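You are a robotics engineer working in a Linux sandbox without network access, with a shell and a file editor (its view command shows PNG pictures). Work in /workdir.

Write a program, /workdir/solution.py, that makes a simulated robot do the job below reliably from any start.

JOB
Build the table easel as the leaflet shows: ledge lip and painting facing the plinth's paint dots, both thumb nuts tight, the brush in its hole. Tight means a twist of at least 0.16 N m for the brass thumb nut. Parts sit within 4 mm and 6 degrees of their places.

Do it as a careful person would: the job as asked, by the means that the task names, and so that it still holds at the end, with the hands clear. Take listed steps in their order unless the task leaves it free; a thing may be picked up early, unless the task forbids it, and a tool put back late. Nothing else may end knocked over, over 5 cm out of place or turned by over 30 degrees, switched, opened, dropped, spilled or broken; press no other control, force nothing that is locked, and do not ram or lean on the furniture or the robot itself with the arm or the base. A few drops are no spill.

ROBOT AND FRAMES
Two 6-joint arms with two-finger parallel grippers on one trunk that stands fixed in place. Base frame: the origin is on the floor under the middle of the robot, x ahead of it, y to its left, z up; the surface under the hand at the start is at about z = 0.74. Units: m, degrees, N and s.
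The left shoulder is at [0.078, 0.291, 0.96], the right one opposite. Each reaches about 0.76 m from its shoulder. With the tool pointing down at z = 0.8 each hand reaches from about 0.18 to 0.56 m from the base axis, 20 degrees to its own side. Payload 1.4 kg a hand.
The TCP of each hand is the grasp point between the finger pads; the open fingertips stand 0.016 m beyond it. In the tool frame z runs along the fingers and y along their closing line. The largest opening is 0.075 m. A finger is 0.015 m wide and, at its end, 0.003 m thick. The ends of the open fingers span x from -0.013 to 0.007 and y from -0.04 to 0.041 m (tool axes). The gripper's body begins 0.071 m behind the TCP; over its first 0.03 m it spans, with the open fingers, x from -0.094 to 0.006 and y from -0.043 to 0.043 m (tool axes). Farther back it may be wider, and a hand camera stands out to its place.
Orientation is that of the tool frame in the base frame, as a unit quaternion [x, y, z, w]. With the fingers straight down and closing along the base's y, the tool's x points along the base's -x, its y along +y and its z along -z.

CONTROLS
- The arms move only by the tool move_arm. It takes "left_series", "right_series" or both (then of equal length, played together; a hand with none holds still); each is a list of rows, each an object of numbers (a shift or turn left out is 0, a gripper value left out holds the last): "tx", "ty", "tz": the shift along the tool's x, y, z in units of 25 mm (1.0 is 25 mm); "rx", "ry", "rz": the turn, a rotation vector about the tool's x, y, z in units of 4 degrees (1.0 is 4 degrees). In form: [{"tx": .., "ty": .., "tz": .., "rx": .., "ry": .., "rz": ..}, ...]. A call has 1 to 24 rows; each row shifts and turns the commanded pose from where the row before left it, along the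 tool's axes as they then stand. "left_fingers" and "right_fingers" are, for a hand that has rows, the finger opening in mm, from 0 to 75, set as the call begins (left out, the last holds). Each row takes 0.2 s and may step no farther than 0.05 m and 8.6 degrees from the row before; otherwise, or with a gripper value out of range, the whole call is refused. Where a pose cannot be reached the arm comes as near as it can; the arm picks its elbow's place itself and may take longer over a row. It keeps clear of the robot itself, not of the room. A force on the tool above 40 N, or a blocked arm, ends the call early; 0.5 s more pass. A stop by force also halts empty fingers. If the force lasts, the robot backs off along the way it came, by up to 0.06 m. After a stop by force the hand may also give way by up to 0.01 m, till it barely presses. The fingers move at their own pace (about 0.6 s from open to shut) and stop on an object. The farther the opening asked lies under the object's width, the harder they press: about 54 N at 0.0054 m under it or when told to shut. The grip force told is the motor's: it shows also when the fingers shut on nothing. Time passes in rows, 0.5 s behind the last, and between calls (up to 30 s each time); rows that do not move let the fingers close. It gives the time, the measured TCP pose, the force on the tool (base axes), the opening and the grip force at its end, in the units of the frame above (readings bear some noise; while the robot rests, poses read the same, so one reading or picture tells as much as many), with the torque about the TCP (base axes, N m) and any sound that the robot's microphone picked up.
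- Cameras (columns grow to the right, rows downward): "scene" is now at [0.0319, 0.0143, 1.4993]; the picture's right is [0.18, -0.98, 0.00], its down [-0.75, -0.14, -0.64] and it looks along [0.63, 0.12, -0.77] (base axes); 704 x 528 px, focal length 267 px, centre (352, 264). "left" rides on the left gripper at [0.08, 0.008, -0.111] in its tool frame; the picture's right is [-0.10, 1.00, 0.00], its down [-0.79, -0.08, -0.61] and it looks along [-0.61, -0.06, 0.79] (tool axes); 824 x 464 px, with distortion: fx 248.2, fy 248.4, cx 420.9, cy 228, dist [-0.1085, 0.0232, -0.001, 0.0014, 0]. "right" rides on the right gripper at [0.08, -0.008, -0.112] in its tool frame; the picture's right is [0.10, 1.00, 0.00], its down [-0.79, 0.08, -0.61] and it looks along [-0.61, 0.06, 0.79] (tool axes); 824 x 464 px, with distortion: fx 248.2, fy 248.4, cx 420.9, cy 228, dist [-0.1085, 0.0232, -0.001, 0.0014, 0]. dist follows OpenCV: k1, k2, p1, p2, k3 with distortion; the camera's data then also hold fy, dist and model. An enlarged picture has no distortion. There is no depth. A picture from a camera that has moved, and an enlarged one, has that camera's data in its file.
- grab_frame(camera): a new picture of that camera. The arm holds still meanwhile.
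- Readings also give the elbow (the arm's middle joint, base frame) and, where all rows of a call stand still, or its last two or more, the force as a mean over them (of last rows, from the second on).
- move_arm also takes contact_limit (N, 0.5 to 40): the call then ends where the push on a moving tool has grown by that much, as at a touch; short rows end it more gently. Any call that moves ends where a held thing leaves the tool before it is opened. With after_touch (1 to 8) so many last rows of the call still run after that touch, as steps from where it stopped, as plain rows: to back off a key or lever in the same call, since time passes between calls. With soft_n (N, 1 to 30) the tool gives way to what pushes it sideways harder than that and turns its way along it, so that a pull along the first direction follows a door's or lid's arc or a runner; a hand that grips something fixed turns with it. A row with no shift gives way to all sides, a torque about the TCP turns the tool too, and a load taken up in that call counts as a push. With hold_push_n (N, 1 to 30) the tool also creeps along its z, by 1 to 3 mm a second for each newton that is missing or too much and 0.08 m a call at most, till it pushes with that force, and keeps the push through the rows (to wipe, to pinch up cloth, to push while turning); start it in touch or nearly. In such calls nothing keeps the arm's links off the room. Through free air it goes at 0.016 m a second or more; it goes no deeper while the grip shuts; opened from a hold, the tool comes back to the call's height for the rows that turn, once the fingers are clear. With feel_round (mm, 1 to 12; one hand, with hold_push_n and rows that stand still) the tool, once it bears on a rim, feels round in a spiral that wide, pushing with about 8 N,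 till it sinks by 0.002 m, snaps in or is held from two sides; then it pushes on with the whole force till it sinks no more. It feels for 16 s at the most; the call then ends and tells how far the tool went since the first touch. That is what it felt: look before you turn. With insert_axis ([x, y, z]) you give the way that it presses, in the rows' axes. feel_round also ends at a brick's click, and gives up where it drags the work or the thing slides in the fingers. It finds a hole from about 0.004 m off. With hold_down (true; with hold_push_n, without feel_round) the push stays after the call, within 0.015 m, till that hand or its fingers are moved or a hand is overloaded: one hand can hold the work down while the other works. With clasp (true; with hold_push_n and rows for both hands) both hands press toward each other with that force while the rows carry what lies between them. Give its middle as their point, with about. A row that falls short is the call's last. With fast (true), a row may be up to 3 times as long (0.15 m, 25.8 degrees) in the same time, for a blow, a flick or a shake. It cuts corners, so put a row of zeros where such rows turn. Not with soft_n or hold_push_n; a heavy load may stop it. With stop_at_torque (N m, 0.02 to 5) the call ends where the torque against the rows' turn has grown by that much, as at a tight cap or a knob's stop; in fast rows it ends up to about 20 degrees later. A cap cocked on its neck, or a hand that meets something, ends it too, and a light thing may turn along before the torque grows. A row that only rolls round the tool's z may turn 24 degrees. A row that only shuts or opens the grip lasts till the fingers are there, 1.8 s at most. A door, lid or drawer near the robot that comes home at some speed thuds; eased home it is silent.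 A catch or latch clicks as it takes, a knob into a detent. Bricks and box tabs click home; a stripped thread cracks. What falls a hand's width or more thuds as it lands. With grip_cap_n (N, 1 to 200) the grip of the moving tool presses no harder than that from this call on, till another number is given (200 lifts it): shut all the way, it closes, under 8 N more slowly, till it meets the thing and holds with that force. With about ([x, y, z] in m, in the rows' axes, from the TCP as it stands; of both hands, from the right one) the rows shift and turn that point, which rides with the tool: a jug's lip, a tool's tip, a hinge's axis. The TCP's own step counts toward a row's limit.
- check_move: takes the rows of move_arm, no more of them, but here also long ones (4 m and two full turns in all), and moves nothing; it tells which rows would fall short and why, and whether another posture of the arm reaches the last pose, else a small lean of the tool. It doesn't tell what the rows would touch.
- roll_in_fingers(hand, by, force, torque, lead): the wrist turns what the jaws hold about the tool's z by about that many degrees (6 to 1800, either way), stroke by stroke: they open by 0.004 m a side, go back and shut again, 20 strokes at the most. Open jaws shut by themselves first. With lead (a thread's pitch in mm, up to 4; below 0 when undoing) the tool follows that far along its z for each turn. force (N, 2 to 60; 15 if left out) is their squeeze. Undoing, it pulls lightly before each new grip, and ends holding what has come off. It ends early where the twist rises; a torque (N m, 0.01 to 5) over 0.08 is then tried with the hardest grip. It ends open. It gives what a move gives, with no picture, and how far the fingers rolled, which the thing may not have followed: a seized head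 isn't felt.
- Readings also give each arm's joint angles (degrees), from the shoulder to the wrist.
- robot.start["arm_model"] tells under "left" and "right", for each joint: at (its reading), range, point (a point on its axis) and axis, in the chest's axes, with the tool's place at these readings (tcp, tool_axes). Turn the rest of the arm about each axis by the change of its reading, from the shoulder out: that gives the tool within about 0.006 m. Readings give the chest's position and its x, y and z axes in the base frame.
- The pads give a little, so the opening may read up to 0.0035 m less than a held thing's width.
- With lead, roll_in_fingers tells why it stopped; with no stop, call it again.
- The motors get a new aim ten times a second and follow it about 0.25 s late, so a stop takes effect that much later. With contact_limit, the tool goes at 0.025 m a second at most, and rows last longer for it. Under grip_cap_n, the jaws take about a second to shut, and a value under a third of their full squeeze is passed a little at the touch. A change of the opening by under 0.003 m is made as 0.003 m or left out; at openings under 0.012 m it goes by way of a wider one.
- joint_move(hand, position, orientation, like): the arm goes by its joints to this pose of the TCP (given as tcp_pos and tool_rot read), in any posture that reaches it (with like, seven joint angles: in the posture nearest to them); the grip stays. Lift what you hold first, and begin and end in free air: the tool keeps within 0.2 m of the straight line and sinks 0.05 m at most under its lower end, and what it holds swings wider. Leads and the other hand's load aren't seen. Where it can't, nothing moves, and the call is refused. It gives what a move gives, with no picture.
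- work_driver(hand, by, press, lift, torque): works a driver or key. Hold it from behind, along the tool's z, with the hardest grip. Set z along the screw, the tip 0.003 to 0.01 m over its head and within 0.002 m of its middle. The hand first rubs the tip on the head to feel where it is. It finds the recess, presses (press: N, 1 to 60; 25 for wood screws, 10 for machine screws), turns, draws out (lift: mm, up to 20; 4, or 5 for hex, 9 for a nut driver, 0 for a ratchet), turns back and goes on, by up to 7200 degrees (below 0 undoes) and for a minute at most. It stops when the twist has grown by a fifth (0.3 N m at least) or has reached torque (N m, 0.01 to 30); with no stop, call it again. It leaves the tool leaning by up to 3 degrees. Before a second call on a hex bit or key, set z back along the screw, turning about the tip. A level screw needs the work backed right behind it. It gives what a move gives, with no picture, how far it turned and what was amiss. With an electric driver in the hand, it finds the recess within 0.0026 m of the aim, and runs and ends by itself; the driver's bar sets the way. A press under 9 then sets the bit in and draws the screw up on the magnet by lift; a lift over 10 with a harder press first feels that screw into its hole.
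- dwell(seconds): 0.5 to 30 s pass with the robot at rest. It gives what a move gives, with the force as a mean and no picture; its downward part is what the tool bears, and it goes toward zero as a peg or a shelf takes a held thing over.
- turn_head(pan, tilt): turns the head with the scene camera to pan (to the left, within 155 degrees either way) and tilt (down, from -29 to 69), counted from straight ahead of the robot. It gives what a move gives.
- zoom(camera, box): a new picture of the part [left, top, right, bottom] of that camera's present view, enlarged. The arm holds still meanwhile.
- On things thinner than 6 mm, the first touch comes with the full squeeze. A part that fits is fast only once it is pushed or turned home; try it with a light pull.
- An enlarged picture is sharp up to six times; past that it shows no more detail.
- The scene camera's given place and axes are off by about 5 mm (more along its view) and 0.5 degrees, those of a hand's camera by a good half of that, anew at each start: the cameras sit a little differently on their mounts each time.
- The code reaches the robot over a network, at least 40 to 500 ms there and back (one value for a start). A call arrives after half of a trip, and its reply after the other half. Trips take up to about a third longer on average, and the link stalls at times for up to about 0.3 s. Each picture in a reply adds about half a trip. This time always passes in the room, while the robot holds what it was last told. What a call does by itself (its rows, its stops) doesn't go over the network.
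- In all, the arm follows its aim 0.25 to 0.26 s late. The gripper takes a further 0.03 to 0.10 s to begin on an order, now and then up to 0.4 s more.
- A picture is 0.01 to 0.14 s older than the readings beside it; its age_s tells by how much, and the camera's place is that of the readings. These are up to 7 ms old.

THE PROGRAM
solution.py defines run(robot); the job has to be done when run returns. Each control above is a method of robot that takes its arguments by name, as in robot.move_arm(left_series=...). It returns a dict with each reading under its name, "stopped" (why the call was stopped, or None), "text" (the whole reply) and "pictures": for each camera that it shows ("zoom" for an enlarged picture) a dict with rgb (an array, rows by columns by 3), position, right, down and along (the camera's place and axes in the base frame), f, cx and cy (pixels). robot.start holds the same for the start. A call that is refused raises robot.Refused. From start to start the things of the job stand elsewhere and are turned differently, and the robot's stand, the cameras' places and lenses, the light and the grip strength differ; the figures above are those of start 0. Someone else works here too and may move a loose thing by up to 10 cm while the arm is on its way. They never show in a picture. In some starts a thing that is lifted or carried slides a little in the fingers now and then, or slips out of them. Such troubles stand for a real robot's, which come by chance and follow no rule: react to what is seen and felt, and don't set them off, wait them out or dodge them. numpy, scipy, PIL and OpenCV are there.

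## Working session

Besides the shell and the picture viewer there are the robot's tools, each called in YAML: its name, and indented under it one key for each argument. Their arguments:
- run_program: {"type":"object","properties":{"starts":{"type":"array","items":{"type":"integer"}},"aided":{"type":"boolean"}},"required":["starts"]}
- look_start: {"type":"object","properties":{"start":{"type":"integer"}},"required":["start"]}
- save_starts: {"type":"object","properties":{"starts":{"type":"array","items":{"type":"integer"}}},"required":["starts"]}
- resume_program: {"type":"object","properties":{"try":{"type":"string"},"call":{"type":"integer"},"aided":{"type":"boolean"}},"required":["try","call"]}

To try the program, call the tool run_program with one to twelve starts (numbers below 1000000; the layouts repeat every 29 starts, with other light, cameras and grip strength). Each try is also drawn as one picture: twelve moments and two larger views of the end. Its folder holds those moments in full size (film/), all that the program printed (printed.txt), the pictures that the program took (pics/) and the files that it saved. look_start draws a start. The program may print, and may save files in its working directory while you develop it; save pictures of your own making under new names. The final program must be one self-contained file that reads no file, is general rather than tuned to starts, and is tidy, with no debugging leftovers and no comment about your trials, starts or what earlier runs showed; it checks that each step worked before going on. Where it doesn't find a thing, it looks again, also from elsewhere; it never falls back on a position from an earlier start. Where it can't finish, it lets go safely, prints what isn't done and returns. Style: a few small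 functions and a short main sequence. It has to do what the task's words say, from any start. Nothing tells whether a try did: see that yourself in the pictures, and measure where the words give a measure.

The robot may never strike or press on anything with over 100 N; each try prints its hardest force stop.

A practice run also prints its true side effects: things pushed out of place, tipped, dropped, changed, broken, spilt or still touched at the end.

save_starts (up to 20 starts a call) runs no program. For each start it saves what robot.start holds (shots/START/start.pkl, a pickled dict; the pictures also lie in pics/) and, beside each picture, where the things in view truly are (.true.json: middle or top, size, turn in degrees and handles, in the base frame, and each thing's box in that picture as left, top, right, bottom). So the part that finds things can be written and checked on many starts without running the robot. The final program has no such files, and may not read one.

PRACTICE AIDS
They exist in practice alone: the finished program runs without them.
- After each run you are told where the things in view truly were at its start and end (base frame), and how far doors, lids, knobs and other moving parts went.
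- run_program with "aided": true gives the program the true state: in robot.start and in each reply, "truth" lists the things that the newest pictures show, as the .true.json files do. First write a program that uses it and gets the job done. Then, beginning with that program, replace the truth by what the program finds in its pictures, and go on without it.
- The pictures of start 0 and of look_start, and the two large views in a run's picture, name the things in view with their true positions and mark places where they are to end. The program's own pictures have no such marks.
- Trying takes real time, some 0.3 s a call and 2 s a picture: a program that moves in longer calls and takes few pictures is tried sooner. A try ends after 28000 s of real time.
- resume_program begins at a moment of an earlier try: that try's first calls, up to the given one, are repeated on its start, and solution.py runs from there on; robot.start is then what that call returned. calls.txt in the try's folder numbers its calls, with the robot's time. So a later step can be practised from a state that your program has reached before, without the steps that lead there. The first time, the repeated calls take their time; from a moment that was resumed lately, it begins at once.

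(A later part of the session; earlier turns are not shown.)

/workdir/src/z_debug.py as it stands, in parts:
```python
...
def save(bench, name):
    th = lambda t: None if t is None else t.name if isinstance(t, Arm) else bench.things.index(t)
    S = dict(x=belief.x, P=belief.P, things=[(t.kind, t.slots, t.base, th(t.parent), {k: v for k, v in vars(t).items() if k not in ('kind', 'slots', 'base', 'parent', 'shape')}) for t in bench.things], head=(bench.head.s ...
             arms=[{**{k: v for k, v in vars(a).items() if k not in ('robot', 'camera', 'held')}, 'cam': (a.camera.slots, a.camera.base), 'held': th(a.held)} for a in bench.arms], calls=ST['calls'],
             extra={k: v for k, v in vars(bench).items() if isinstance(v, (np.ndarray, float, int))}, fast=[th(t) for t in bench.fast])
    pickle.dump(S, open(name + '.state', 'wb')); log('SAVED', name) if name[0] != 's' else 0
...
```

```bash
cd /workdir; cat src/j_job.py src/z_debug.py
```

```text
# ---------------------------------------------------------------- the steps of the job

TIGHT = 0.3  # N m beyond the friction of a free nut
NUT_HEIGHT = 178.0


class Builder(Fitter):
    fast = ()  # the nuts that are tight

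    def clear_lane(self):
        """Moves parts away that lie where the plinth is to be drawn."""
        T = self.plinth.pose()
        lane = shift(np.linspace(WORK_X - T[0, 3] - 12, 0, 4)) @ T
        hook = T @ shift(45)
        for thing in [t for t in self.parts if t.known and t.seat is None]:
            ahead = (inv(T) @ thing.pose())[0, 3] < 60
            blocking = clearance([(self.plinth.shape, lane if ahead else hook[None])], [(thing.shape, thing.pose())])
            if blocking.min() < 2 and (ahead or abs(thing.pose()[1, 3] - T[1, 3]) < 70):
                self.set_down(self.pick(thing), keep_free=[(self.plinth.shape, P) for P in [*lane, hook]])

    def draw_plinth(self):
        """Hooks the open fingertips behind the plinth and draws it near."""
        def hook(x):
            edge = shift(x, self.plinth.pose()[1, 3], TABLE + 26) @ shift(70)
            return edge @ pointing(0, tilts) @ shift(-7, 0, 16 / np.cos(np.radians(tilts)) - 16)

        self.mind_plinth()
        if self.plinth.pose()[0, 3] < WORK_X + 18:
            return
        self.clear_lane()
        tilts = np.arange(5.0, 55, 5)
        start, end = hook(self.plinth.pose()[0, 3] + 12), hook(WORK_X)
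        fixed = self.bodies(self.plinth, *self.arms)
        costs = np.array([strain(arm, [shift(z=45) @ start, start, end], 75, fixed) + tilts / 15 for arm in self.arms])
        side, best = np.unravel_index(costs.argmin(), costs.shape)
        if np.isinf(costs.min()):
            raise Trouble('the plinth is out of reach')
        arm = self.arms[side]
        self.park(self.other(arm))
        arm.fingers(75)
        self.go(arm, arm.joints(shift(z=45) @ start[best]))
        if not self.see(self.plinth, arm.camera):
            raise Trouble('the plinth was not where it had been')
        arm.line(hook(self.plinth.pose()[0, 3] + 12)[best], 8)
        before = arm.pose()
        arm.trace(arm.joints(between(before, end[best], 20)), np.outer(np.minimum(np.arange(20) / 4, 1), [-8, 0, -5]))
        self.plinth.put(shift(arm.pose()[0, 3] - before[0, 3] + 12) @ self.plinth.pose(), [8, 8, 0, 0, 0, 5])
        arm.line(shift(15) @ arm.pose())
        arm.line(shift(z=45) @ arm.pose())
        self.see(self.plinth, arm.camera)
        self.park(arm)
        self.mind_plinth()
        if self.plinth.pose()[0, 3] > WORK_X + 18:
            raise Trouble('the plinth did not come near enough')

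    def next_part(self, kind):
        """The part and the seat to go on with, paired so that the other seat can be served too."""
        parts = [t for t in self.parts if t.kind == kind]
        loose = [t if t.known else self.locate(t) for t in parts if t.seat is None]
        seats = [seat for seat in FITTINGS[kind].seats
                 if not any(t.seat is not None and abs(t.seat[1, 3] - seat[1, 3]) < 1 for t in parts)]
        if len(loose) == 1:
            return loose[0], seats[0]
        costs = np.array([[min(self.choose(t, seat)[0], 30) for seat in seats] for t in loose])
        pairs = [(0, 0), (1, 1)] if np.trace(costs) < np.trace(costs[::-1]) else [(0, 1), (1, 0)]
        part, seat = min(pairs, key=lambda pair: costs[pair])
        return loose[part], seats[seat]

    def fit(self, kind, count=1):
        """Fits parts of this kind till so many are on their seats."""
        for _ in range(4):
            if sum(t.kind == kind and t.seat is not None for t in self.parts) >= count:
                return
            thing, seat = self.next_part(kind)
            arm = self.pick(thing, seat)
            self.mind_plinth()
            self.insert(arm, seat)
        raise Trouble(f'no grasp brings the {kind} to its seat')

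    def plan_strokes(self, centre):
        """The arm, the tilt and the widest run of falling headings at which a hand can turn a nut."""
        plans, headings = [], np.arange(270, -271, -7.5)
        for arm, tilt in itertools.product(self.arms, (13, 18, 8)):
            tools = centre @ pointing(headings, tilt) @ shift(z=-11)
            usable = np.isfinite(strain(arm, [shift(z=-7) @ tools, shift(z=12) @ tools], 42, [])).tolist()
            runs = [list(run) for ok, run in itertools.groupby(range(len(headings)), usable.__getitem__) if ok]
            if runs:
                run = max(runs, key=len)
                run = run[max(0, len(run) - 23) // 2:][:23]
                plans.append((len(run) - abs(tilt - 13) / 2, arm, tilt, headings[run]))
        if not plans or max(plan[0] for plan in plans) < 4:
            raise Trouble('the nut is out of reach')
        return max(plans, key=lambda plan: plan[0])[1:]

    def stroke(self, arm, grip, headings, readings):
        """Turns the gripped nut, by small steps once it resists. Notes the torques, and tells whether it is tight."""
        heading = headings[0]
        while heading > headings[-1] + 1:
            free = np.median(readings)
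            if min(readings[-2:]) > free + TIGHT:
                return True
            aim = headings[-1] if max(readings[-2:]) < free + 0.09 else heading - 3
            path = np.linspace(heading, aim, int((heading - aim) / 7.6) + 3)[1:]
            arm.trace(arm.joints(grip(path)), (0, 0, -1), **{'stop_at_torque': 0.15} if heading - aim > 3 else {})
            stopped = arm.reply['stopped']
            heading = path[abs(arm.joints(grip(path)) - arm.q).max(1).argmin()] if stopped else aim
            readings.append(free + 0.15 if stopped else arm.torque())
        return False

    def tighten(self, nut):
        """Screws the nut down, half a turn at a time, till it is tight."""
        def grip(heading):
            return shift(z=sunk) @ centre @ pointing(heading, tilt) @ shift(z=-11)

        self.mind_plinth()
        centre, sunk = shift(*nut.pose()[:3, 3]) @ shift(z=2.5), 0
        arm, tilt, headings = self.plan_strokes(centre)
        self.park(self.other(arm))
        arm.fingers(44)
        self.go(arm, arm.joints(shift(z=12) @ grip(headings[0])[0]))
        self.see(nut, arm.camera)
        centre = shift(*(nut.pose() + self.plinth.pose() @ nut.seat)[:2, 3] / 2, centre[2, 3])
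        arm.line(grip(headings[0])[0], 4)
        readings, tight, floor = [0.06] * 40, False, self.plinth.pose()[2, 3] + NUT_HEIGHT + 2.5 - centre[2, 3]
        for _ in range(int(3600 / np.ptp(headings))):
            arm.settle(grip(headings[0])[0], 2.5, [1, 1, 1])
            arm.fingers(0)
            if not arm.grips(GRASPS['nut'].width):
                raise Trouble('the nut was not gripped')
            tight = self.stroke(arm, grip, headings, readings)
            arm.relax()
            arm.fingers(44)
            if tight:
                break
            sunk = max(sunk - np.ptp(headings) / 360, min(floor, 0))
            arm.trace(arm.joints(grip(headings[::-1])))
        nut.seat = shift(*nut.seat[:2, 3], NUT_HEIGHT)
        nut.put(shift(z=floor - 2.5) @ centre, [2, 2, 1, 1, 1, 0], self.plinth)
        self.withdraw(arm)
        self.confirm(arm, nut)
        if not tight:
            raise Trouble('the nut does not become tight')

    def fasten(self, count):
        """Puts the next nut on its stud and tightens it."""
        self.fit('nut', count)
        self.tighten(next(t for t in self.parts if t.kind == 'nut' and t.seat is not None and t not in self.fast))
        self.fast = [t for t in self.parts if t.kind == 'nut' and t.seat is not None]

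    def attempt(self, step, *arguments, tries=7):
        for again in range(tries):
            try:
                if again:
                    self.recover()
                return step(*arguments)
            except (Trouble, self.robot.Refused) as trouble:
                problem = trouble
        raise Trouble(problem)

    def clear_away(self):
        self.park(*self.arms)


def run(robot):
    job = Builder(robot)
    steps = [('finding the parts', job.survey),
             ('calibrating the left arm', job.calibrate, job.arms[0]),
             ('calibrating the right arm', job.calibrate, job.arms[1]),
             ('drawing the plinth near', job.draw_plinth),
             ('first upright', job.fit, 'upright'), ('second upright', job.fit, 'upright', 2),
             ('first spacer', job.fit, 'spacer'), ('second spacer', job.fit, 'spacer', 2),
             ('ledge', job.fit, 'ledge'), ('canvas', job.fit, 'canvas'),
             ('clamp bar', job.fit, 'clamp bar'), ('top rail', job.fit, 'rail'),
             ('first nut', job.fasten, 1), ('second nut', job.fasten, 2),
             ('brush', job.fit, 'brush'), ('moving the hands away', job.clear_away)]
    for number, (name, *step) in enumerate(steps):
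        try:
            job.attempt(*step)
        except Trouble as trouble:
            print(f'Stopped: {trouble}. Not done:', ', '.join(step[0] for step in steps[number:]))
            with contextlib.suppress(Trouble):
                job.attempt(job.recover, tries=2)
                job.attempt(job.clear_away, tries=2)
            return
    print('The easel is built.')

# ======== DEBUG ========
import pickle, time, os, sys, traceback
np.set_printoptions(precision=1, suppress=True, linewidth=200, formatter={'float_kind': lambda v: '%.1f' % v})
LOG = open('log.txt', 'w', buffering=1); ST = dict(calls=0, t=0, pics=0, truth=None, n=0)
def log(*a): print('[%d %.0fs]' % (ST['calls'], ST['t']), *a, file=LOG)
class Spy:
    def __init__(s, r): s.r = r; s.start = r.start; s.Refused = r.Refused
    def __getattr__(s, n):
        def f(**k):
            out = getattr(s.r, n)(**k); ST['calls'] += 1; ST['t'] = out.get('time_s', ST['t'])
            if out.get('pictures'): ST['pic'] = list(out['pictures'].values())[0]; ST['truth'] = out.get('truth')
            odd = {a: b for a, b in out.items() if not a.startswith(('left_', 'right_', 'chest', 'head', 'left joints', 'right joints')) and a not in ('text', 'time_s', 'pictures', 'truth', 'stopped') and n == 'move_arm'}
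            if odd or out.get('stopped'): log('   REPLY', n, out.get('stopped'), odd)
            return out
        return f
_vi = View.__init__
def _v(self, picture, camera):
    _vi(self, picture, camera); self.im = picture['rgb'].copy(); ST['pics'] += 1; self.no = ST['pics']; self.pic = picture
View.__init__ = _v
_sg = sighting
def sighting(view, thing, T, cov, bodies):
    out = _sg(view, thing, T, cov, bodies); ST.setdefault('sg', []).append((out, view, T, bodies)); return out
def _draw(view, thing, T, bodies, col):
    e = thing.shape.edges[showing(thing.shape.edges, T)]; e = e[sight_test(view, view.camera, thing.shape, bodies)(T, e[:, 0])]
    for x, y in view.pixels(apply(T, e[:, 0])): cv2.circle(view.im, (int(x * 16), int(y * 16)), 12, col, -1, cv2.LINE_AA, 4)
    cv2.imwrite('v%03d.jpg' % view.no, view.im[..., ::-1])
def _data(view, thing, out, bodies):
    here = inv(view.camera.pose())
    with open('fits.pkl', 'ab') as f: pickle.dump((view.no, thing.kind, view.camera.kind, out, {k: v for k, v in view.pic.items() if k != 'rgb'}, view.camera.parent.q if view.camera.parent else None, thing.parent is not None and thing.parent is view.camera.parent, view.camera.pose(), thing.pose()), f)
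_ob = Bench.observe
def _o(self, thing, view, *a, **k):
    ST['sg'] = []; before = thing.pose(); ok = _ob(self, thing, view, *a, **k)
    out, _, T, bodies = max(ST['sg'], key=lambda s: s[0][0]); d = untwist(inv(T) @ out[1])
    d = np.r_[before[:3, :3] @ d[:3], before[:3, :3] @ d[3:]]
    log('  obs', thing.kind, view.camera.kind, 'v%d' % view.no, 'OK' if ok else 'FAIL', '%.2f' % out[0], d, '->', thing.pose()[:3, 3])
    if not ok: _draw(view, thing, T, bodies, (0, 255, 255))
    _draw(view, thing, out[1], bodies, (255, 0, 255) if ok else (255, 0, 0)); _data(view, thing, out, bodies); return ok
Bench.observe = _o
_se = search
def search(thing, views, centre, reach, bodies, *a, **k):
    ST['sg'] = []; sc = _se(thing, views, centre, reach, bodies, *a, **k)
    log('  search', thing.kind, views[0].camera.kind, 'v%d' % views[0].no, '%.2f' % sc, untwist(thing.pose()) if thing.known else None)
    if thing.known:
        for v in views: _draw(v, thing, inv(v.camera.pose()) @ thing.pose(), bodies, (255, 0, 255))
    return sc
_st = Arm.settle
def _s(self, T, *a, **k):
    c = ST['calls']; r = _st(self, T, *a, **k); log('  settle', ST['calls'] - c, (self.pose() - T)[:3, 3], untwist(inv(T) @ self.pose())[3:], 'droop', self.droop); return r
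Arm.settle = _s
_pr = Builder.press
def _p(self, arm, seat, *a, **k):
    r = _pr(self, arm, seat, *a, **k); t = arm.held
    log('  press', np.array(a[:3]), k, '->', self.off(t, seat), untwist(inv(self.goal(t.kind, seat)) @ t.pose())[3:], arm.reply[arm.name + '_ft_force']); return r
Builder.press = _p
_in = Builder.inspect
def _i(self, t, seat):
    r = _in(self, t, seat); log('  inspect', t.kind, r, self.off(t, seat), untwist(inv(self.goal(t.kind, seat)) @ t.pose())[3:]); return r
Builder.inspect = _i
def _wrap(cls, name, before=None, after=None):
    f = getattr(cls, name)
    def g(self, *a, **k):
        if before: before(self, *a, **k)
        r = f(self, *a, **k)
        if after: after(self, r, *a, **k)
        return r
    setattr(cls, name, g)
_wrap(Builder, 'choose', after=lambda s, r, t, seat=None, T=None: T is None and log('  choose', t.kind, t.pose()[:3, 3], None if seat is None else seat[1, 3], '%.1f' % r[0], r[1].name, 'tilt %d skew %d' % (180 - lean(GRASPS[t.kind].held[r[2]]), GRASPS[t.kind].skew[r[2]])))
_wrap(Builder, 'pick', after=lambda s, r, t, *a, **k: log('PICKED', t.kind, r.name, 'w %.1f' % r.width(), untwist(inv(t.own()))[:3]))
_wrap(Builder, 'set_down', lambda s, a, *b, **k: ST.update(sd=a.held), lambda s, r, *a, **k: log('SETDOWN', ST['sd'].kind, untwist(ST['sd'].pose())))
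_wrap(Builder, 'confirm', after=lambda s, r, a, t: log('SEATED', t.kind, t.own()[:3, 3], untwist(inv(t.seat) @ t.own())))
_wrap(Builder, 'plan_strokes', after=lambda s, r, c: log('STROKES', r[0].name, r[1], r[2][[0, -1]]))
_wrap(Builder, 'stroke', lambda s, a, g, h, rd: ST.update(n=len(rd), e=(a.pose() - g(h[0])[0])[:3, 3]), lambda s, r, a, g, h, rd: log('  stroke', r, ST['e'], (a.pose() - g(h[0])[0])[:3, 3], ' '.join('%.2f' % v for v in rd[ST['n']:])))
_wrap(Builder, 'calibrate', after=lambda s, r, a: log('CAL', a.name, belief.x[a.slots][:15], s.plinth.pose()[:3, 3]))
_wrap(Builder, 'draw_plinth', after=lambda s, r: log('PLINTH', untwist(s.plinth.pose())))
_at = Builder.attempt
def _a(self, step, *a, **k):
    ST['step'] = ST.get('step', -1) + 1
    if ST['step'] < ST.get('skip', 0): return
    if ST['step'] > ST.get('last', 99): return
    if ST['step']: save(self, 's%d' % ST['step'])
    log('STEP', ST['step'], step.__name__, [x for x in a if not isinstance(x, Arm)], 'cpu %d' % time.process_time())
    return _at(self, step, *a, **k)
Builder.attempt = _a
def _ti(self, *a):
    Exception.__init__(self, *a); log('TROUBLE', *a, [f.name for f in traceback.extract_stack()[-7:-1] if f.name not in ('g', '_a')]); ST.setdefault('troubles', []).append(str(a[0])[:50])
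Trouble.__init__ = _ti
def main(robot, state=None, last=99):
    global Builder
    robot = Spy(robot); ST['last'] = last
    if state:
        b = restore(Builder, robot, state); ST['skip'] = int(state.split('/s')[-1].split('.')[0]); Builder = lambda robot: b
    try: _run(robot)
    except Exception: log(traceback.format_exc()); print('EXC')
    log('END cpu %d' % time.process_time()); print(len(ST.get('troubles', [])), 'troubles')
_run = run
def save(bench, name):
    th = lambda t: None if t is None else t.name if isinstance(t, Arm) else bench.things.index(t)
    S = dict(x=belief.x, P=belief.P, things=[(t.kind, t.slots, t.base, th(t.parent), {k: v for k, v in vars(t).items() if k not in ('kind', 'slots', 'base', 'parent', 'shape')}) for t in bench.things], head=(bench.head.slots, bench.head.base), lenses={k: vars(v) for k, v in bench.lenses.items()},
             arms=[{**{k: v for k, v in vars(a).items() if k not in ('robot', 'camera', 'held')}, 'cam': (a.camera.slots, a.camera.base), 'held': th(a.held)} for a in bench.arms], calls=ST['calls'],
             extra={k: v for k, v in vars(bench).items() if isinstance(v, (np.ndarray, float, int))}, fast=[th(t) for t in bench.fast])
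    pickle.dump(S, open(name + '.state', 'wb')); log('SAVED', name) if name[0] != 's' else 0
def restore(cls, robot, path):
    S = pickle.load(open(path, 'rb')); b = cls.__new__(cls); b.robot = robot; belief.x, belief.P = S['x'], S['P']; ST['calls'] = S['calls']; vars(b).update(S['extra'])
    def mk(kind, slots, base, parent=None):
        t = Thing.__new__(Thing); t.kind, t.shape, t.slots, t.base, t.parent = kind, SHAPES.get(kind), slots, base, parent; t.seat = None; return t
    b.things = [mk(*t[:3]) for t in S['things']]; b.head = mk('scene', *S['head']); b.arms = []; b.lenses = {}
    for k, v in S['lenses'].items(): b.lenses[k] = Lens.__new__(Lens); vars(b.lenses[k]).update(v)
    for d in S['arms']:
        a = Arm.__new__(Arm); vars(a).update(d); a.robot = robot; a.camera = mk(a.name, *d['cam'], a); a.held = None if d['held'] is None else b.things[d['held']]; b.arms.append(a)
    for t, d in zip(b.things, S['things']): t.parent = None if d[3] is None else b.arms[d[3] == 'right'] if isinstance(d[3], str) else b.things[d[3]]; vars(t).update(d[4])
    b.plinth, b.parts = b.things[0], b.things[2:2 + len(PARTS)]
    b.room = next(t for t in b.things if t.kind == 'room'); b.fast = [b.things[i] for i in S['fast']]
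    return b
```

```bash
cd /workdir; for s in 0 1 3 4 5 6 8 9 10 11 12 13; do echo "== $s"; grep -h "TROUBLE\|END\|SETDOWN\|REPLY" runs/029_start$s/log.txt | cut -c1-150 | uniq -c -f2 | head -20; done
```

```text
== 0
      1 [67 120s] SETDOWN spacer [340.6 619.5 751.5 0.0 0.0 -0.1]
      1 [85 154s] SETDOWN nut [326.6 -1.8 747.5 0.0 0.0 -1.8]
      1 [478 755s] TROUBLE the clamp bar binds ['run', 'attempt', 'fit', 'insert', 'lower']
      1 [487 778s] SETDOWN clamp bar [486.1 120.2 747.6 0.0 0.0 178.8]
      1 [645 1019s] TROUBLE the clamp bar does not go in ['run', 'attempt', 'fit', 'insert', 'enter']
      1 [653 1037s] SETDOWN clamp bar [476.2 98.6 747.6 0.0 0.0 -4.1]
      1 [672 1078s]    REPLY move_arm None {'the right forearm leant on something, up to 8 N': ''}
      9 [676 1081s]    REPLY move_arm None {'the right forearm leant on something, up to 6 N': ''}
      3 [688 1100s]    REPLY move_arm None {'the right forearm leant on something, up to 5 N': ''}
      1 [694 1107s]    REPLY move_arm None {'the right forearm leant on something, up to 6 N': ''}
      1 [695 1109s]    REPLY move_arm None {'the right forearm leant on something, up to 7 N': ''}
      1 [699 1112s]    REPLY move_arm None {'the right forearm leant on something, up to 8 N': ''}
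     21 [700 1115s]    REPLY move_arm None {'the right forearm leant on something, up to 9 N': ''}
      1 [735 1170s] TROUBLE the clamp bar binds ['run', 'attempt', 'fit', 'insert', 'lower']
      2 [736 1173s]    REPLY move_arm None {'the right forearm leant on something, up to 9 N': ''}
      1 [744 1195s] SETDOWN clamp bar [523.5 106.7 747.6 0.0 0.0 -26.7]
      1 [850 1351s]    REPLY move_arm None {'heard': 'thud, thud'}
      1 [855 1355s]    REPLY move_arm None {'left hand out of reach, approached as far as the arm can': 'row 1 (row 1: joint 6 at its end (1 is at the shoulde
      1 [855 1355s] TROUBLE the left arm left hand out of reach, approached as far as the arm can ['aim', '_s', 'settle', 'trace', 'send', 'call']
      1 [864 1378s] SETDOWN clamp bar [452.9 162.4 747.6 -0.0 -0.0 -179.0]
== 1
      1 [65 124s] SETDOWN spacer [377.6 145.9 751.5 0.0 0.0 89.1]
      1 [193 344s]    REPLY move_arm None {'left hand out of reach, approached as far as the arm can': "row 19 (row 19: the arm would meet the robot's body; s
      1 [193 344s] TROUBLE the left arm left hand out of reach, approached as far as the arm can ['watch', 'go', 'follow', 'trace', 'send', 'call']
      1 [194 349s]    REPLY move_arm None {'the left forearm leant on something, up to 5 N': ''}
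      1 [200 363s] SETDOWN spacer [565.6 -104.9 751.5 0.0 0.0 -0.1]
      1 [365 639s]    REPLY move_arm stopped in row 10 (left hand): the held thing left the tool; the commanded pose is now the measured one {'heard': 'thud',
      1 [365 639s] TROUBLE the left arm stopped in row 10 (left hand): the held thing left the tool; the commanded pose is now the measured one ['carry', 'go'
      6 [398 704s] TROUBLE the canvas was not found ['run', 'attempt', 'fit', 'next_part', 'locate']
      1 [548 1002s] TROUBLE the canvas was not found ['<module>', 'run', 'main', 'run', 'attempt']
      1 [549 1006s] END cpu 64
== 3
      1 [69 122s] SETDOWN spacer [445.8 476.1 751.5 0.0 0.0 -42.5]
      1 [391 594s]    REPLY move_arm stopped in row 7 (left hand): the held thing left the tool; the commanded pose is now the measured one {'stopped in row 7
      1 [391 594s] TROUBLE the left arm stopped in row 7 (left hand): the held thing left the tool; the commanded pose is now the measured one ['pick', 'line'
      1 [397 606s] SETDOWN canvas [497.1 -42.9 790.0 0.0 0.0 -2.0]
      1 [486 737s]    REPLY move_arm None {'right hand out of reach, approached as far as the arm can': "row 17 (row 17: the arm would meet the robot's body; 
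      1 [486 737s] TROUBLE the right arm right hand out of reach, approached as far as the arm can ['watch', 'go', 'follow', 'trace', 'send', 'call']
      1 [494 756s] SETDOWN clamp bar [469.4 474.0 747.6 0.0 0.0 97.3]
      2 [1077 1750s]    REPLY move_arm stopped in row 3 (left hand): the torque grew by the amount asked; the commanded pose is now the measured one {'stopped
      1 [1199 1916s] END cpu 82
== 4
      7 [54 104s] TROUBLE the plinth was not where it had been ['main', 'run', 'attempt', 'draw_plinth']
      1 [78 121s] TROUBLE the plinth was not where it had been ['<module>', 'run', 'main', 'run', 'attempt']
      1 [79 126s] END cpu 18
== 5
      1 [321 573s]    REPLY move_arm stopped in row 7 (left hand): the held thing left the tool; the commanded pose is now the measured one {'stopped in row 7
      1 [321 573s] TROUBLE the left arm stopped in row 7 (left hand): the held thing left the tool; the commanded pose is now the measured one ['pick', 'line'
      1 [327 587s] SETDOWN canvas [468.9 -45.9 790.0 0.0 0.0 7.8]
      1 [753 1329s]    REPLY move_arm stopped in row 3 (right hand): the torque grew by the amount asked; the commanded pose is now the measured one {'stopped
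      1 [774 1359s] TROUBLE out of reach of the right arm ['fasten', 'fit', 'pick', 'line', 'joints']
      2 [955 1772s]    REPLY move_arm stopped in row 3 (left hand): the torque grew by the amount asked; the commanded pose is now the measured one {'stopped 
      1 [1012 1865s] END cpu 75
== 6
      1 [282 554s] TROUBLE the ledge binds ['run', 'attempt', 'fit', 'insert', 'lower']
      1 [292 585s] SETDOWN ledge [370.1 634.4 747.6 -0.0 -0.0 -133.2]
      1 [303 604s]    REPLY move_arm stopped in row 8 (left hand): the held thing left the tool; the commanded pose is now the measured one {'stopped in row 8
      1 [303 604s] TROUBLE the left arm stopped in row 8 (left hand): the held thing left the tool; the commanded pose is now the measured one ['pick', 'line'
      2 [545 1005s] TROUBLE the nut was not found ['attempt', 'fasten', 'fit', 'next_part', 'locate']
      1 [624 1194s] TROUBLE out of reach of the left arm ['fasten', 'fit', 'pick', 'line', 'joints']
      1 [630 1206s] SETDOWN nut [464.7 49.8 747.5 0.0 0.0 169.7]
      1 [782 1566s]    REPLY move_arm stopped in row 3 (left hand): the torque grew by the amount asked; the commanded pose is now the measured one {'stopped 
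      1 [797 1591s] TROUBLE out of reach of the right arm ['fasten', 'fit', 'pick', 'line', 'joints']
      1 [797 1591s] TROUBLE the nut is out of reach ['attempt', 'fasten', 'fit', 'pick', 'make_room']
      1 [825 1641s] TROUBLE the nut was not found ['attempt', 'fasten', 'fit', 'next_part', 'locate']
      2 [831 1646s] TROUBLE the nut is out of reach ['attempt', 'fasten', 'fit', 'pick', 'make_room']
      1 [872 1734s] TROUBLE the nut was not found ['attempt', 'fasten', 'fit', 'next_part', 'locate']
      1 [886 1761s] TROUBLE the nut is out of reach ['attempt', 'fasten', 'fit', 'pick', 'make_room']
      1 [886 1761s] TROUBLE the nut is out of reach ['<module>', 'run', 'main', 'run', 'attempt']
      1 [887 1764s] END cpu 87
== 8
      7 [53 94s] TROUBLE the plinth was not where it had been ['main', 'run', 'attempt', 'draw_plinth']
      1 [77 109s] TROUBLE the plinth was not where it had been ['<module>', 'run', 'main', 'run', 'attempt']
      1 [78 114s] END cpu 17
== 9
      1 [292 536s]    REPLY move_arm stopped in row 14 (left hand): the held thing left the tool; the commanded pose is now the measured one {'heard': 'thud',
      1 [292 536s] TROUBLE the left arm stopped in row 14 (left hand): the held thing left the tool; the commanded pose is now the measured one ['carry', 'go'
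      6 [329 621s] TROUBLE the canvas was not found ['run', 'attempt', 'fit', 'next_part', 'locate']
      1 [499 1010s] TROUBLE the canvas was not found ['<module>', 'run', 'main', 'run', 'attempt']
      1 [500 1014s] END cpu 58
== 10
      1 [459 768s] TROUBLE out of reach of the right arm ['fit', 'pick', '_s', 'settle', 'joints']
      1 [606 1133s]    REPLY move_arm stopped in row 6 (left hand): the torque grew by the amount asked; the commanded pose is now the measured one {'stopped 
      1 [756 1489s]    REPLY move_arm stopped in row 3 (left hand): the torque grew by the amount asked; the commanded pose is now the measured one {'stopped 
      1 [808 1583s] END cpu 61
== 11
      1 [111 199s] SETDOWN upright [257.6 190.6 748.0 90.0 -0.7 -0.7]
      1 [316 542s] TROUBLE the canvas was not where it had been ['run', 'attempt', 'fit', 'pick']
      1 [736 1146s] TROUBLE the nut does not go in ['attempt', 'fasten', 'fit', 'insert', 'enter']
      1 [744 1165s] SETDOWN nut [250.7 221.0 747.5 -0.0 -0.0 -149.8]
      1 [908 1425s] TROUBLE the nut does not go in ['attempt', 'fasten', 'fit', 'insert', 'enter']
      1 [916 1445s] SETDOWN nut [255.5 109.8 747.5 0.0 0.0 -86.7]
      1 [1090 1803s]    REPLY move_arm stopped in row 4 (left hand): the torque grew by the amount asked; the commanded pose is now the measured one {'stopped
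      2 [1264 2168s]    REPLY move_arm stopped in row 3 (left hand): the torque grew by the amount asked; the commanded pose is now the measured one {'stopped
      1 [1448 2473s] TROUBLE the brush does not go in ['run', 'attempt', 'fit', 'insert', 'enter']
      6 [1449 2475s] TROUBLE there is no room to set the brush down ['run', 'attempt', 'recover', 'set_down']
      1 [1449 2475s] TROUBLE there is no room to set the brush down ['<module>', 'run', 'main', 'run', 'attempt']
      2 [1449 2475s] TROUBLE there is no room to set the brush down ['run', 'attempt', 'recover', 'set_down']
      1 [1449 2475s] TROUBLE there is no room to set the brush down ['<module>', 'run', 'main', 'run', 'attempt']
      1 [1449 2475s] END cpu 109
== 12
      1 [586 1141s]    REPLY move_arm stopped in row 3 (left hand): the torque grew by the amount asked; the commanded pose is now the measured one {'stopped 
      1 [605 1172s] TROUBLE the nut was not where it had been ['attempt', 'fasten', 'fit', 'pick']
      1 [749 1523s]    REPLY move_arm stopped in row 3 (left hand): the torque grew by the amount asked; the commanded pose is now the measured one {'stopped 
      1 [807 1640s] END cpu 66
== 13
      1 [71 154s] TROUBLE the upright was not where it had been ['run', 'attempt', 'fit', 'pick']
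      1 [118 240s] TROUBLE the upright is out of reach ['attempt', 'fit', 'pick', 'make_room']
      1 [330 660s] SETDOWN canvas [472.0 107.4 790.0 -0.0 -0.0 -172.8]
      1 [411 787s] TROUBLE the clamp bar was not where it had been ['run', 'attempt', 'fit', 'pick']
      1 [460 862s] TROUBLE the rail was not where it had been ['run', 'attempt', 'fit', 'pick']
      2 [646 1287s]    REPLY move_arm stopped in row 3 (right hand): the torque grew by the amount asked; the commanded pose is now the measured one {'stopped
      7 [662 1309s] TROUBLE the nut is out of reach ['attempt', 'fasten', 'fit', 'pick', 'make_room']
      1 [669 1315s] TROUBLE the nut is out of reach ['<module>', 'run', 'main', 'run', 'attempt']
      1 [669 1315s] END cpu 65
```

```bash
cd /workdir; cat dev/m.py dev/z.py; tail -32 runs/029_start4/log.txt | cut -c1-200; tail -25 runs/029_start8/log.txt | cut -c1-200 | head -12
```

```text
# usage: m.py run cols scale items...   item: N (overlay), fN (film frame), pNAME
from util import *
run=glob.glob('/workdir/runs/'+sys.argv[1]+'*')[0] if '_' not in sys.argv[1] else '/workdir/runs/'+sys.argv[1];ims=[]
for a in sys.argv[4:]:
    f=sorted(glob.glob(run+'/film/*'))[int(a[1:])] if a[0]=='f' else glob.glob(run+'/pics/'+a[1:]+'*.png')[0] if a[0]=='p' else run+'/v%03d.jpg'%int(a) if a.isdigit() else run+'/'+a
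    ims.append(Image.open(f).convert('RGB'))
mont(ims,int(sys.argv[2]),scale=float(sys.argv[3]))
# usage: z.py run no x0 y0 x1 y1 scale : enlarged crop with the fitted outline
from off import *
run=glob.glob('/workdir/runs/'+sys.argv[1]+'*')[0] if '_' not in sys.argv[1] else '/workdir/runs/'+sys.argv[1]
def fits(run):
    f=open(run+'/fits.pkl','rb');R=[]
    while True:
        try: R.append(pickle.load(f))
        except EOFError: return R
def picof(run,no):
    k=lambda p:int(os.path.basename(p).split('_')[0]);L=sorted(glob.glob(run+'/pics/*.png'),key=k)
    return loadpic([p for p in L if k(p)!=k(L[0])][no-1])
if __name__=='__main__':
  ims=[]
  for spec in sys.argv[2:]:
    no,x0,y0,x1,y1,s=map(int,spec.split(','));p=picof(run,no);v=Lens(p)
    im=cv2.resize((255*(p['rgb']/255.)**.7).astype(np.uint8),None,fx=s,fy=s,interpolation=cv2.INTER_CUBIC)
    for r in fits(run):
        if r[0]==no and r[3][0]>0: draw(im,v,SHAPES[r[1]],r[3][1],(255,0,255),s)
    ims.append(im[y0*s:y1*s,x0*s:x1*s])
  mont(ims,len(ims))
[42 82s]   obs plinth right v22 OK 0.89 [-0.3 -1.9 -1.1 -0.1 -0.1 -0.3] -> [437.6 135.6 766.0]
[44 87s]   obs plinth right v23 OK 0.89 [-0.7 0.1 1.9 0.1 -0.1 -0.2] -> [437.4 135.6 766.0]
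[46 90s]   obs plinth right v24 OK 0.85 [-0.6 1.2 0.5 0.0 -0.3 -0.1] -> [437.3 135.5 766.0]
[48 94s]   obs plinth right v25 OK 0.84 [-0.9 -0.3 -0.6 0.1 -0.1 -0.1] -> [437.3 135.6 766.0]
[50 99s]   obs plinth scene v26 OK 0.84 [-0.0 -0.0 0.1 -0.0 -0.1 0.0] -> [437.3 135.6 766.0]
[50 99s] CAL right [3.0 -0.8 1.1 -0.6 0.0 -0.0 -1.2 -1.0 0.0 -0.4 -0.6 -0.8 0.5 0.8 1.2] [437.3 135.6 766.0]
[50 99s] STEP 3 g [] cpu 16
[51 99s]   obs plinth scene v27 OK 0.84 [-0.0 -0.0 0.0 -0.0 -0.0 0.0] -> [437.2 135.6 766.0]
[54 104s]   obs plinth left v28 FAIL 0.15 [-3.0 -0.5 -1.9 -0.0 0.5 0.0] -> [437.2 135.6 766.0]
[54 104s] TROUBLE the plinth was not where it had been ['main', 'run', 'attempt', 'draw_plinth']
[55 104s]   obs plinth scene v29 OK 0.84 [-0.0 0.0 0.1 0.0 -0.0 0.0] -> [437.2 135.7 766.0]
[58 107s]   obs plinth left v30 FAIL 0.43 [-0.8 -1.7 1.0 0.1 0.3 -0.1] -> [437.2 135.7 766.0]
[58 107s] TROUBLE the plinth was not where it had been ['main', 'run', 'attempt', 'draw_plinth']
[59 107s]   obs plinth scene v31 OK 0.83 [-0.0 -0.0 0.0 -0.0 -0.0 -0.0] -> [437.2 135.7 766.0]
[62 110s]   obs plinth left v32 FAIL 0.43 [-1.5 -2.8 0.8 -0.1 0.3 -0.2] -> [437.2 135.7 766.0]
[62 110s] TROUBLE the plinth was not where it had been ['main', 'run', 'attempt', 'draw_plinth']
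[63 110s]   obs plinth scene v33 OK 0.84 [-0.0 -0.0 0.1 0.0 -0.0 -0.0] -> [437.2 135.7 766.0]
[66 113s]   obs plinth left v34 FAIL 0.41 [-0.0 -2.4 1.2 0.1 0.2 -0.2] -> [437.2 135.7 766.0]
[66 113s] TROUBLE the plinth was not where it had been ['main', 'run', 'attempt', 'draw_plinth']
[67 113s]   obs plinth scene v35 OK 0.84 [-0.0 -0.0 0.1 -0.0 -0.0 -0.0] -> [437.2 135.7 766.0]
[70 116s]   obs plinth left v36 FAIL 0.44 [0.5 -3.8 1.1 -0.0 0.2 -0.4] -> [437.2 135.7 766.0]
[70 116s] TROUBLE the plinth was not where it had been ['main', 'run', 'attempt', 'draw_plinth']
[71 116s]   obs plinth scene v37 OK 0.83 [-0.0 -0.0 0.1 0.0 -0.0 0.0] -> [437.2 135.7 766.0]
[74 118s]   obs plinth left v38 FAIL 0.42 [-0.7 -2.1 0.9 0.0 0.2 -0.1] -> [437.2 135.7 766.0]
[74 118s] TROUBLE the plinth was not where it had been ['main', 'run', 'attempt', 'draw_plinth']
[75 118s]   obs plinth scene v39 OK 0.83 [0.0 -0.0 0.0 -0.0 -0.0 -0.0] -> [437.2 135.7 766.0]
[78 121s]   obs plinth left v40 FAIL 0.43 [-1.3 -3.0 1.0 0.1 0.3 -0.4] -> [437.2 135.7 766.0]
[78 121s] TROUBLE the plinth was not where it had been ['main', 'run', 'attempt', 'draw_plinth']
[78 121s] TROUBLE the plinth was not where it had been ['<module>', 'run', 'main', 'run', 'attempt']
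[78 121s] STEP 4 recover [] cpu 18
[78 121s] STEP 5 clear_away [] cpu 18
[79 126s] END cpu 18
[50 89s]   obs plinth scene v27 OK 0.96 [0.0 -0.0 -0.1 0.0 0.0 0.0] -> [462.6 -3.6 766.0]
[53 94s]   obs plinth right v28 FAIL 0.33 [2.5 1.9 -1.5 0.5 -0.4 -0.4] -> [462.6 -3.6 766.0]
[53 94s] TROUBLE the plinth was not where it had been ['main', 'run', 'attempt', 'draw_plinth']
[54 94s]   obs plinth scene v29 OK 0.97 [0.1 -0.0 -0.1 0.0 0.0 0.0] -> [462.6 -3.6 766.0]
[57 97s]   obs plinth right v30 FAIL 0.36 [5.4 0.0 0.1 0.5 -0.8 -0.6] -> [462.6 -3.6 766.0]
[57 97s] TROUBLE the plinth was not where it had been ['main', 'run', 'attempt', 'draw_plinth']
[58 97s]   obs plinth scene v31 OK 0.97 [0.0 0.0 -0.1 0.0 0.0 0.0] -> [462.6 -3.6 766.0]
[61 99s]   obs plinth right v32 FAIL 0.37 [3.2 1.1 -1.3 0.7 -0.4 -0.6] -> [462.6 -3.6 766.0]
[61 99s] TROUBLE the plinth was not where it had been ['main', 'run', 'attempt', 'draw_plinth']
[62 99s]   obs plinth scene v33 OK 0.97 [0.0 -0.0 -0.1 0.0 0.0 0.0] -> [462.6 -3.6 766.0]
[65 102s]   obs plinth right v34 FAIL 0.38 [4.3 0.6 -1.4 0.8 -0.5 -0.9] -> [462.6 -3.6 766.0]
[65 102s] TROUBLE the plinth was not where it had been ['main', 'run', 'attempt', 'draw_plinth']
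```

```bash
cd /workdir/dev; export OMP_NUM_THREADS=1 OPENBLAS_NUM_THREADS=1; python3 m.py 029_start4 2 0.8 28 30 && cp /tmp/m.png /tmp/a.png; python3 m.py 029_start8 2 0.8 28 30; python3 -c "
from PIL import Image
a=Image.open('/tmp/a.png');b=Image.open('/tmp/m.png');c=Image.new('RGB',(a.width,a.height+b.height));c.paste(a,(0,0));c.paste(b,(0,a.height));c.save('/tmp/m.png')"
```

```text
(no output)
```

View /tmp/m.png

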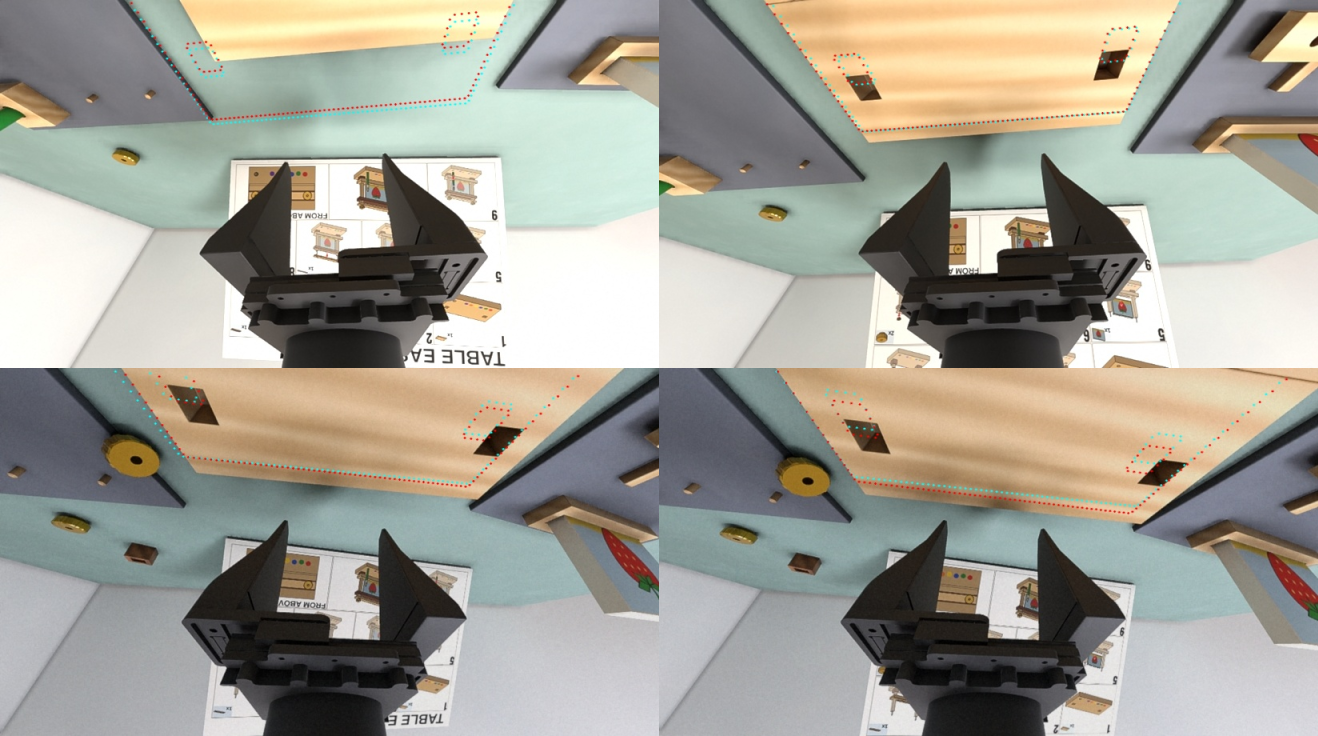

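```bash
cd /workdir; head -38 runs/029_start4/log.txt | cut -c1-150 | grep -v search; for s in 0 1 3 5 6 8 9 10 11 12 13; do echo $s; grep -h "CAL" runs/029_start$s/log.txt | cut -c1-150;  grep -h -A30 "STEP 3" runs/029_start$s/log.txt | grep "obs plinth \(left\|right\)" | head -2; done
```

```text
[0 0s] STEP 0 survey [] cpu 1
[7 6s]   obs plinth scene v5 OK 0.82 [-0.4 -0.4 1.2 -0.1 -0.5 -0.2] -> [429.5 144.0 766.0]
[8 6s]   obs bar board scene v6 OK 0.85 [1.2 3.4 0.4 -0.1 -0.1 0.5] -> [534.8 427.6 740.0]
[8 6s]   obs upright board scene v6 OK 0.87 [-3.5 7.2 1.2 -0.1 0.0 -0.1] -> [528.7 -220.4 740.0]
[8 6s]   obs leaflet scene v6 OK 0.83 [44.1 18.6 2.8 0.0 -0.1 -2.3] -> [768.2 156.4 740.0]
[8 6s] STEP 1 g [] cpu 10
[9 6s]   obs plinth scene v7 OK 0.84 [0.3 4.4 -0.1 -0.0 -0.1 -0.1] -> [429.4 140.9 766.0]
[13 25s]   obs plinth left v8 OK 0.80 [1.2 19.1 10.6 2.4 5.6 -2.7] -> [433.7 139.4 766.0]
[15 29s]   obs plinth left v9 OK 0.78 [-11.9 -11.0 -7.5 -0.3 2.5 -0.5] -> [436.6 137.9 766.0]
[17 34s]   obs plinth left v10 OK 0.85 [-1.2 1.3 -5.7 1.0 -0.4 -0.4] -> [437.0 137.5 766.0]
[19 37s]   obs plinth left v11 OK 0.98 [-0.8 -1.7 0.8 0.6 0.3 -0.7] -> [437.4 137.2 766.0]
[21 42s]   obs plinth left v12 OK 0.89 [1.3 -0.7 -0.3 -0.0 -0.1 0.2] -> [437.4 137.1 766.0]
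[23 45s]   obs plinth left v13 OK 0.85 [4.0 -2.1 2.7 -0.4 -0.4 -0.0] -> [437.3 137.1 766.0]
[25 49s]   obs plinth left v14 OK 0.90 [2.8 3.2 -0.1 0.5 -0.6 0.2] -> [437.3 136.9 766.0]
[27 53s]   obs plinth left v15 OK 0.79 [4.4 -3.6 1.3 0.4 0.1 -0.3] -> [438.7 136.1 766.0]
[29 59s]   obs plinth scene v16 OK 0.84 [-0.1 -0.0 0.1 -0.0 -0.1 -0.0] -> [438.6 136.1 766.0]
[29 59s] CAL left [-15.9 5.4 -3.8 0.3 -0.0 -0.0 1.0 -2.2 -0.3 -6.9 -0.5 3.9 1.0 0.8 1.7] [438.6 136.1 766.0]
[29 59s] STEP 2 g [] cpu 13
[30 59s]   obs plinth scene v17 OK 0.84 [-0.1 -0.0 0.1 -0.0 -0.1 -0.0] -> [438.5 136.1 766.0]
[34 67s]   obs plinth right v18 OK 0.85 [-9.1 5.7 4.4 -0.2 0.4 0.1] -> [438.2 136.2 766.0]
[36 71s]   obs plinth right v19 OK 0.71 [0.7 -2.5 -3.2 0.6 -0.4 -0.3] -> [437.9 135.9 766.0]
[38 75s]   obs plinth right v20 OK 0.72 [-4.7 0.7 -3.9 -0.1 0.2 0.3] -> [437.7 135.8 766.0]
[40 78s]   obs plinth right v21 OK 0.91 [1.0 3.0 7.1 0.7 -0.6 -0.2] -> [437.7 135.7 766.0]
[42 82s]   obs plinth right v22 OK 0.89 [-0.3 -1.9 -1.1 -0.1 -0.1 -0.3] -> [437.6 135.6 766.0]
[44 87s]   obs plinth right v23 OK 0.89 [-0.7 0.1 1.9 0.1 -0.1 -0.2] -> [437.4 135.6 766.0]
[46 90s]   obs plinth right v24 OK 0.85 [-0.6 1.2 0.5 0.0 -0.3 -0.1] -> [437.3 135.5 766.0]
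0
[30 56s] CAL left [4.9 -1.0 -0.3 0.3 -0.6 0.0 -0.4 0.5 -0.0 1.3 0.6 -0.6 -0.1 1.1 1.9] [474.2 148.8 766.0]
[50 91s] CAL right [-4.3 1.0 0.5 -0.6 -0.5 0.0 0.8 -1.5 1.2 -3.6 -0.8 -2.1 0.7 0.2 0.3] [476.0 149.6 766.0]
[88 158s]   obs plinth left v36 OK 0.96 [2.2 2.5 0.2 0.0 -0.2 0.1] -> [476.0 149.6 766.0]
[93 168s]   obs plinth left v37 OK 0.96 [5.1 4.2 0.5 -0.2 -0.0 -0.6] -> [343.4 153.5 766.0]
1
[29 57s] CAL left [-5.6 1.0 0.4 0.5 -0.5 0.0 -0.3 -0.1 0.1 -1.4 -2.0 2.0 0.4 0.2 0.3] [472.9 -8.3 766.0]
[49 94s] CAL right [-4.3 -2.6 0.3 -0.7 -0.5 -0.0 -0.6 -0.5 0.2 -0.8 -1.7 -0.1 0.5 0.1 1.9] [474.9 -6.4 766.0]
[69 134s]   obs plinth right v32 OK 0.96 [0.4 0.7 0.0 -0.2 0.2 0.0] -> [475.2 -5.9 766.0]
[74 145s]   obs plinth right v33 OK 0.96 [2.5 -0.2 0.3 -0.0 0.2 -1.3] -> [363.3 -6.0 766.0]
3
[29 54s] CAL left [2.4 -1.6 -0.1 0.2 -0.0 -0.0 0.4 -0.2 -0.1 -0.1 0.5 1.8 0.2 0.4 0.7] [475.3 -9.2 766.0]
[49 87s] CAL right [2.1 -3.3 1.2 -0.3 -0.5 -0.0 -0.9 -0.1 0.7 0.8 -1.7 0.9 0.4 -0.1 0.6] [474.2 -8.5 766.0]
[73 131s]   obs plinth right v32 OK 0.87 [0.7 0.4 -0.2 -0.1 0.2 -0.0] -> [474.5 -8.1 766.0]
[78 142s]   obs plinth right v33 OK 0.84 [4.6 -1.2 1.2 0.1 0.1 0.2] -> [358.4 -9.4 766.0]
5
[29 59s] CAL left [-0.2 2.8 -0.3 0.4 -0.9 0.0 -0.5 0.5 0.2 -0.4 -1.8 1.8 0.2 0.1 0.6] [474.7 -5.5 766.0]
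[49 98s] CAL right [-1.5 1.2 1.6 -0.5 -0.4 0.0 0.2 -0.6 0.6 -1.1 1.0 -0.6 0.5 0.1 0.3] [475.5 -5.6 766.0]
[53 105s]   obs plinth right v28 OK 0.99 [0.2 0.4 -0.0 -0.2 0.2 0.1] -> [475.7 -5.4 766.0]
[58 116s]   obs plinth right v29 OK 0.99 [3.0 -0.2 0.5 -0.1 0.2 -0.0] -> [351.6 -5.5 766.0]
6
[29 64s] CAL left [4.0 -3.8 -0.1 0.1 -0.4 -0.0 0.1 0.2 -0.5 -0.0 0.7 -0.6 0.3 1.4 1.6] [428.7 92.9 766.0]
[50 110s] CAL right [-6.9 -3.6 2.9 -0.5 -0.4 0.0 0.8 -0.9 0.2 -4.2 0.6 2.0 0.6 0.9 1.0] [431.5 95.6 766.0]
[54 118s]   obs plinth left v28 OK 0.92 [-0.4 -0.4 -1.4 0.1 0.2 -0.1] -> [431.6 95.6 766.0]
[59 130s]   obs plinth left v29 OK 0.94 [5.7 1.9 0.2 -0.1 0.1 -0.3] -> [355.8 97.3 766.0]
8
[29 52s] CAL left [7.9 -1.6 -2.3 0.2 -0.3 0.0 -0.7 0.4 -0.4 4.4 0.7 0.5 0.2 0.6 0.5] [467.9 -1.2 766.0]
[49 89s] CAL right [11.0 -0.0 -0.3 0.9 0.1 -0.1 -0.3 0.8 0.7 4.4 -0.4 -0.2 -1.0 -0.2 3.6] [462.6 -3.6 766.0]
[53 94s]   obs plinth right v28 FAIL 0.33 [2.5 1.9 -1.5 0.5 -0.4 -0.4] -> [462.6 -3.6 766.0]
[57 97s]   obs plinth right v30 FAIL 0.36 [5.4 0.0 0.1 0.5 -0.8 -0.6] -> [462.6 -3.6 766.0]
9
[28 62s] CAL left [-0.0 1.5 -1.9 0.3 -0.4 -0.0 -0.1 0.4 -0.4 1.6 0.0 -2.5 -0.4 0.3 1.3] [370.5 149.5 766.0]
[48 104s] CAL right [2.6 -1.0 -0.7 -0.8 -0.7 -0.0 -0.7 0.1 0.0 1.7 -2.5 4.1 0.4 1.3 1.1] [369.5 149.4 766.0]
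[66 137s]   obs plinth right v33 OK 1.00 [-0.9 0.4 -0.4 0.0 0.1 0.1] -> [369.5 149.3 766.0]
[66 137s]   obs plinth left v34 OK 0.67 [0.2 -1.6 2.1 -0.1 -0.3 -0.1] -> [369.4 149.4 766.0]
10
[28 54s] CAL left [6.3 -0.1 0.8 0.3 -0.2 0.0 -0.4 0.4 0.1 3.2 -1.7 -1.1 -0.1 0.2 0.7] [418.7 41.1 766.0]
[49 95s] CAL right [-16.0 -5.7 3.1 -0.7 -0.4 0.0 1.1 -0.7 0.3 -5.7 -0.0 -1.0 0.8 -0.2 0.1] [425.8 46.4 766.0]
[53 102s]   obs plinth left v28 OK 0.96 [-0.5 -0.6 -0.7 -0.1 -0.1 -0.2] -> [425.8 46.4 766.0]
[58 114s]   obs plinth left v29 OK 0.97 [2.0 2.3 0.0 -0.2 -0.1 -0.7] -> [353.1 48.5 766.0]
11
[28 55s] CAL left [1.3 0.1 1.6 0.1 -0.0 0.0 -0.2 0.1 0.3 0.3 -0.7 2.2 -0.3 0.7 2.4] [371.5 192.6 766.0]
[49 95s] CAL right [2.3 -1.9 -0.2 -0.7 -0.7 -0.0 -0.6 -0.2 0.4 1.4 -1.7 -1.3 0.3 0.6 1.0] [370.6 192.8 766.0]
[66 123s]   obs plinth right v33 OK 1.00 [-0.9 0.4 -0.0 -0.1 0.2 0.2] -> [370.7 192.7 766.0]
[66 123s]   obs plinth left v34 OK 0.92 [-1.5 -3.4 0.8 -0.0 0.2 -0.2] -> [370.6 192.7 766.0]
12
[29 59s] CAL left [3.7 -0.9 1.8 0.4 -0.2 0.0 -0.5 0.3 -0.2 0.7 -0.5 -1.3 -0.2 0.7 1.6] [427.6 95.4 766.0]
[50 103s] CAL right [9.5 -0.2 1.2 -0.2 -0.1 -0.0 -0.1 -0.2 0.1 3.4 0.4 1.3 0.0 0.8 2.2] [423.6 93.5 766.0]
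[54 111s]   obs plinth left v28 OK 0.94 [-0.8 -1.2 0.2 -0.1 -0.2 -0.1] -> [423.5 93.6 766.0]
[59 123s]   obs plinth left v29 OK 0.94 [3.7 2.4 0.9 -0.1 -0.0 0.4] -> [343.5 95.9 766.0]
13
[29 67s] CAL left [-0.5 -4.6 0.2 0.2 -0.2 -0.0 0.9 -0.2 -0.1 -1.0 1.8 1.2 0.3 0.5 1.9] [526.3 37.0 766.0]
[50 114s] CAL right [2.9 -2.0 0.1 -0.4 -0.8 -0.0 -0.4 -0.3 0.9 1.1 0.1 -1.3 0.5 -0.2 1.1] [524.9 36.9 766.0]
[54 122s]   obs plinth left v28 OK 1.00 [-0.2 -0.2 -0.5 -0.0 0.1 0.0] -> [524.9 36.8 766.0]
[59 135s]   obs plinth left v29 OK 1.00 [1.7 -1.2 0.5 -0.1 0.1 0.3] -> [359.2 35.9 766.0]
```

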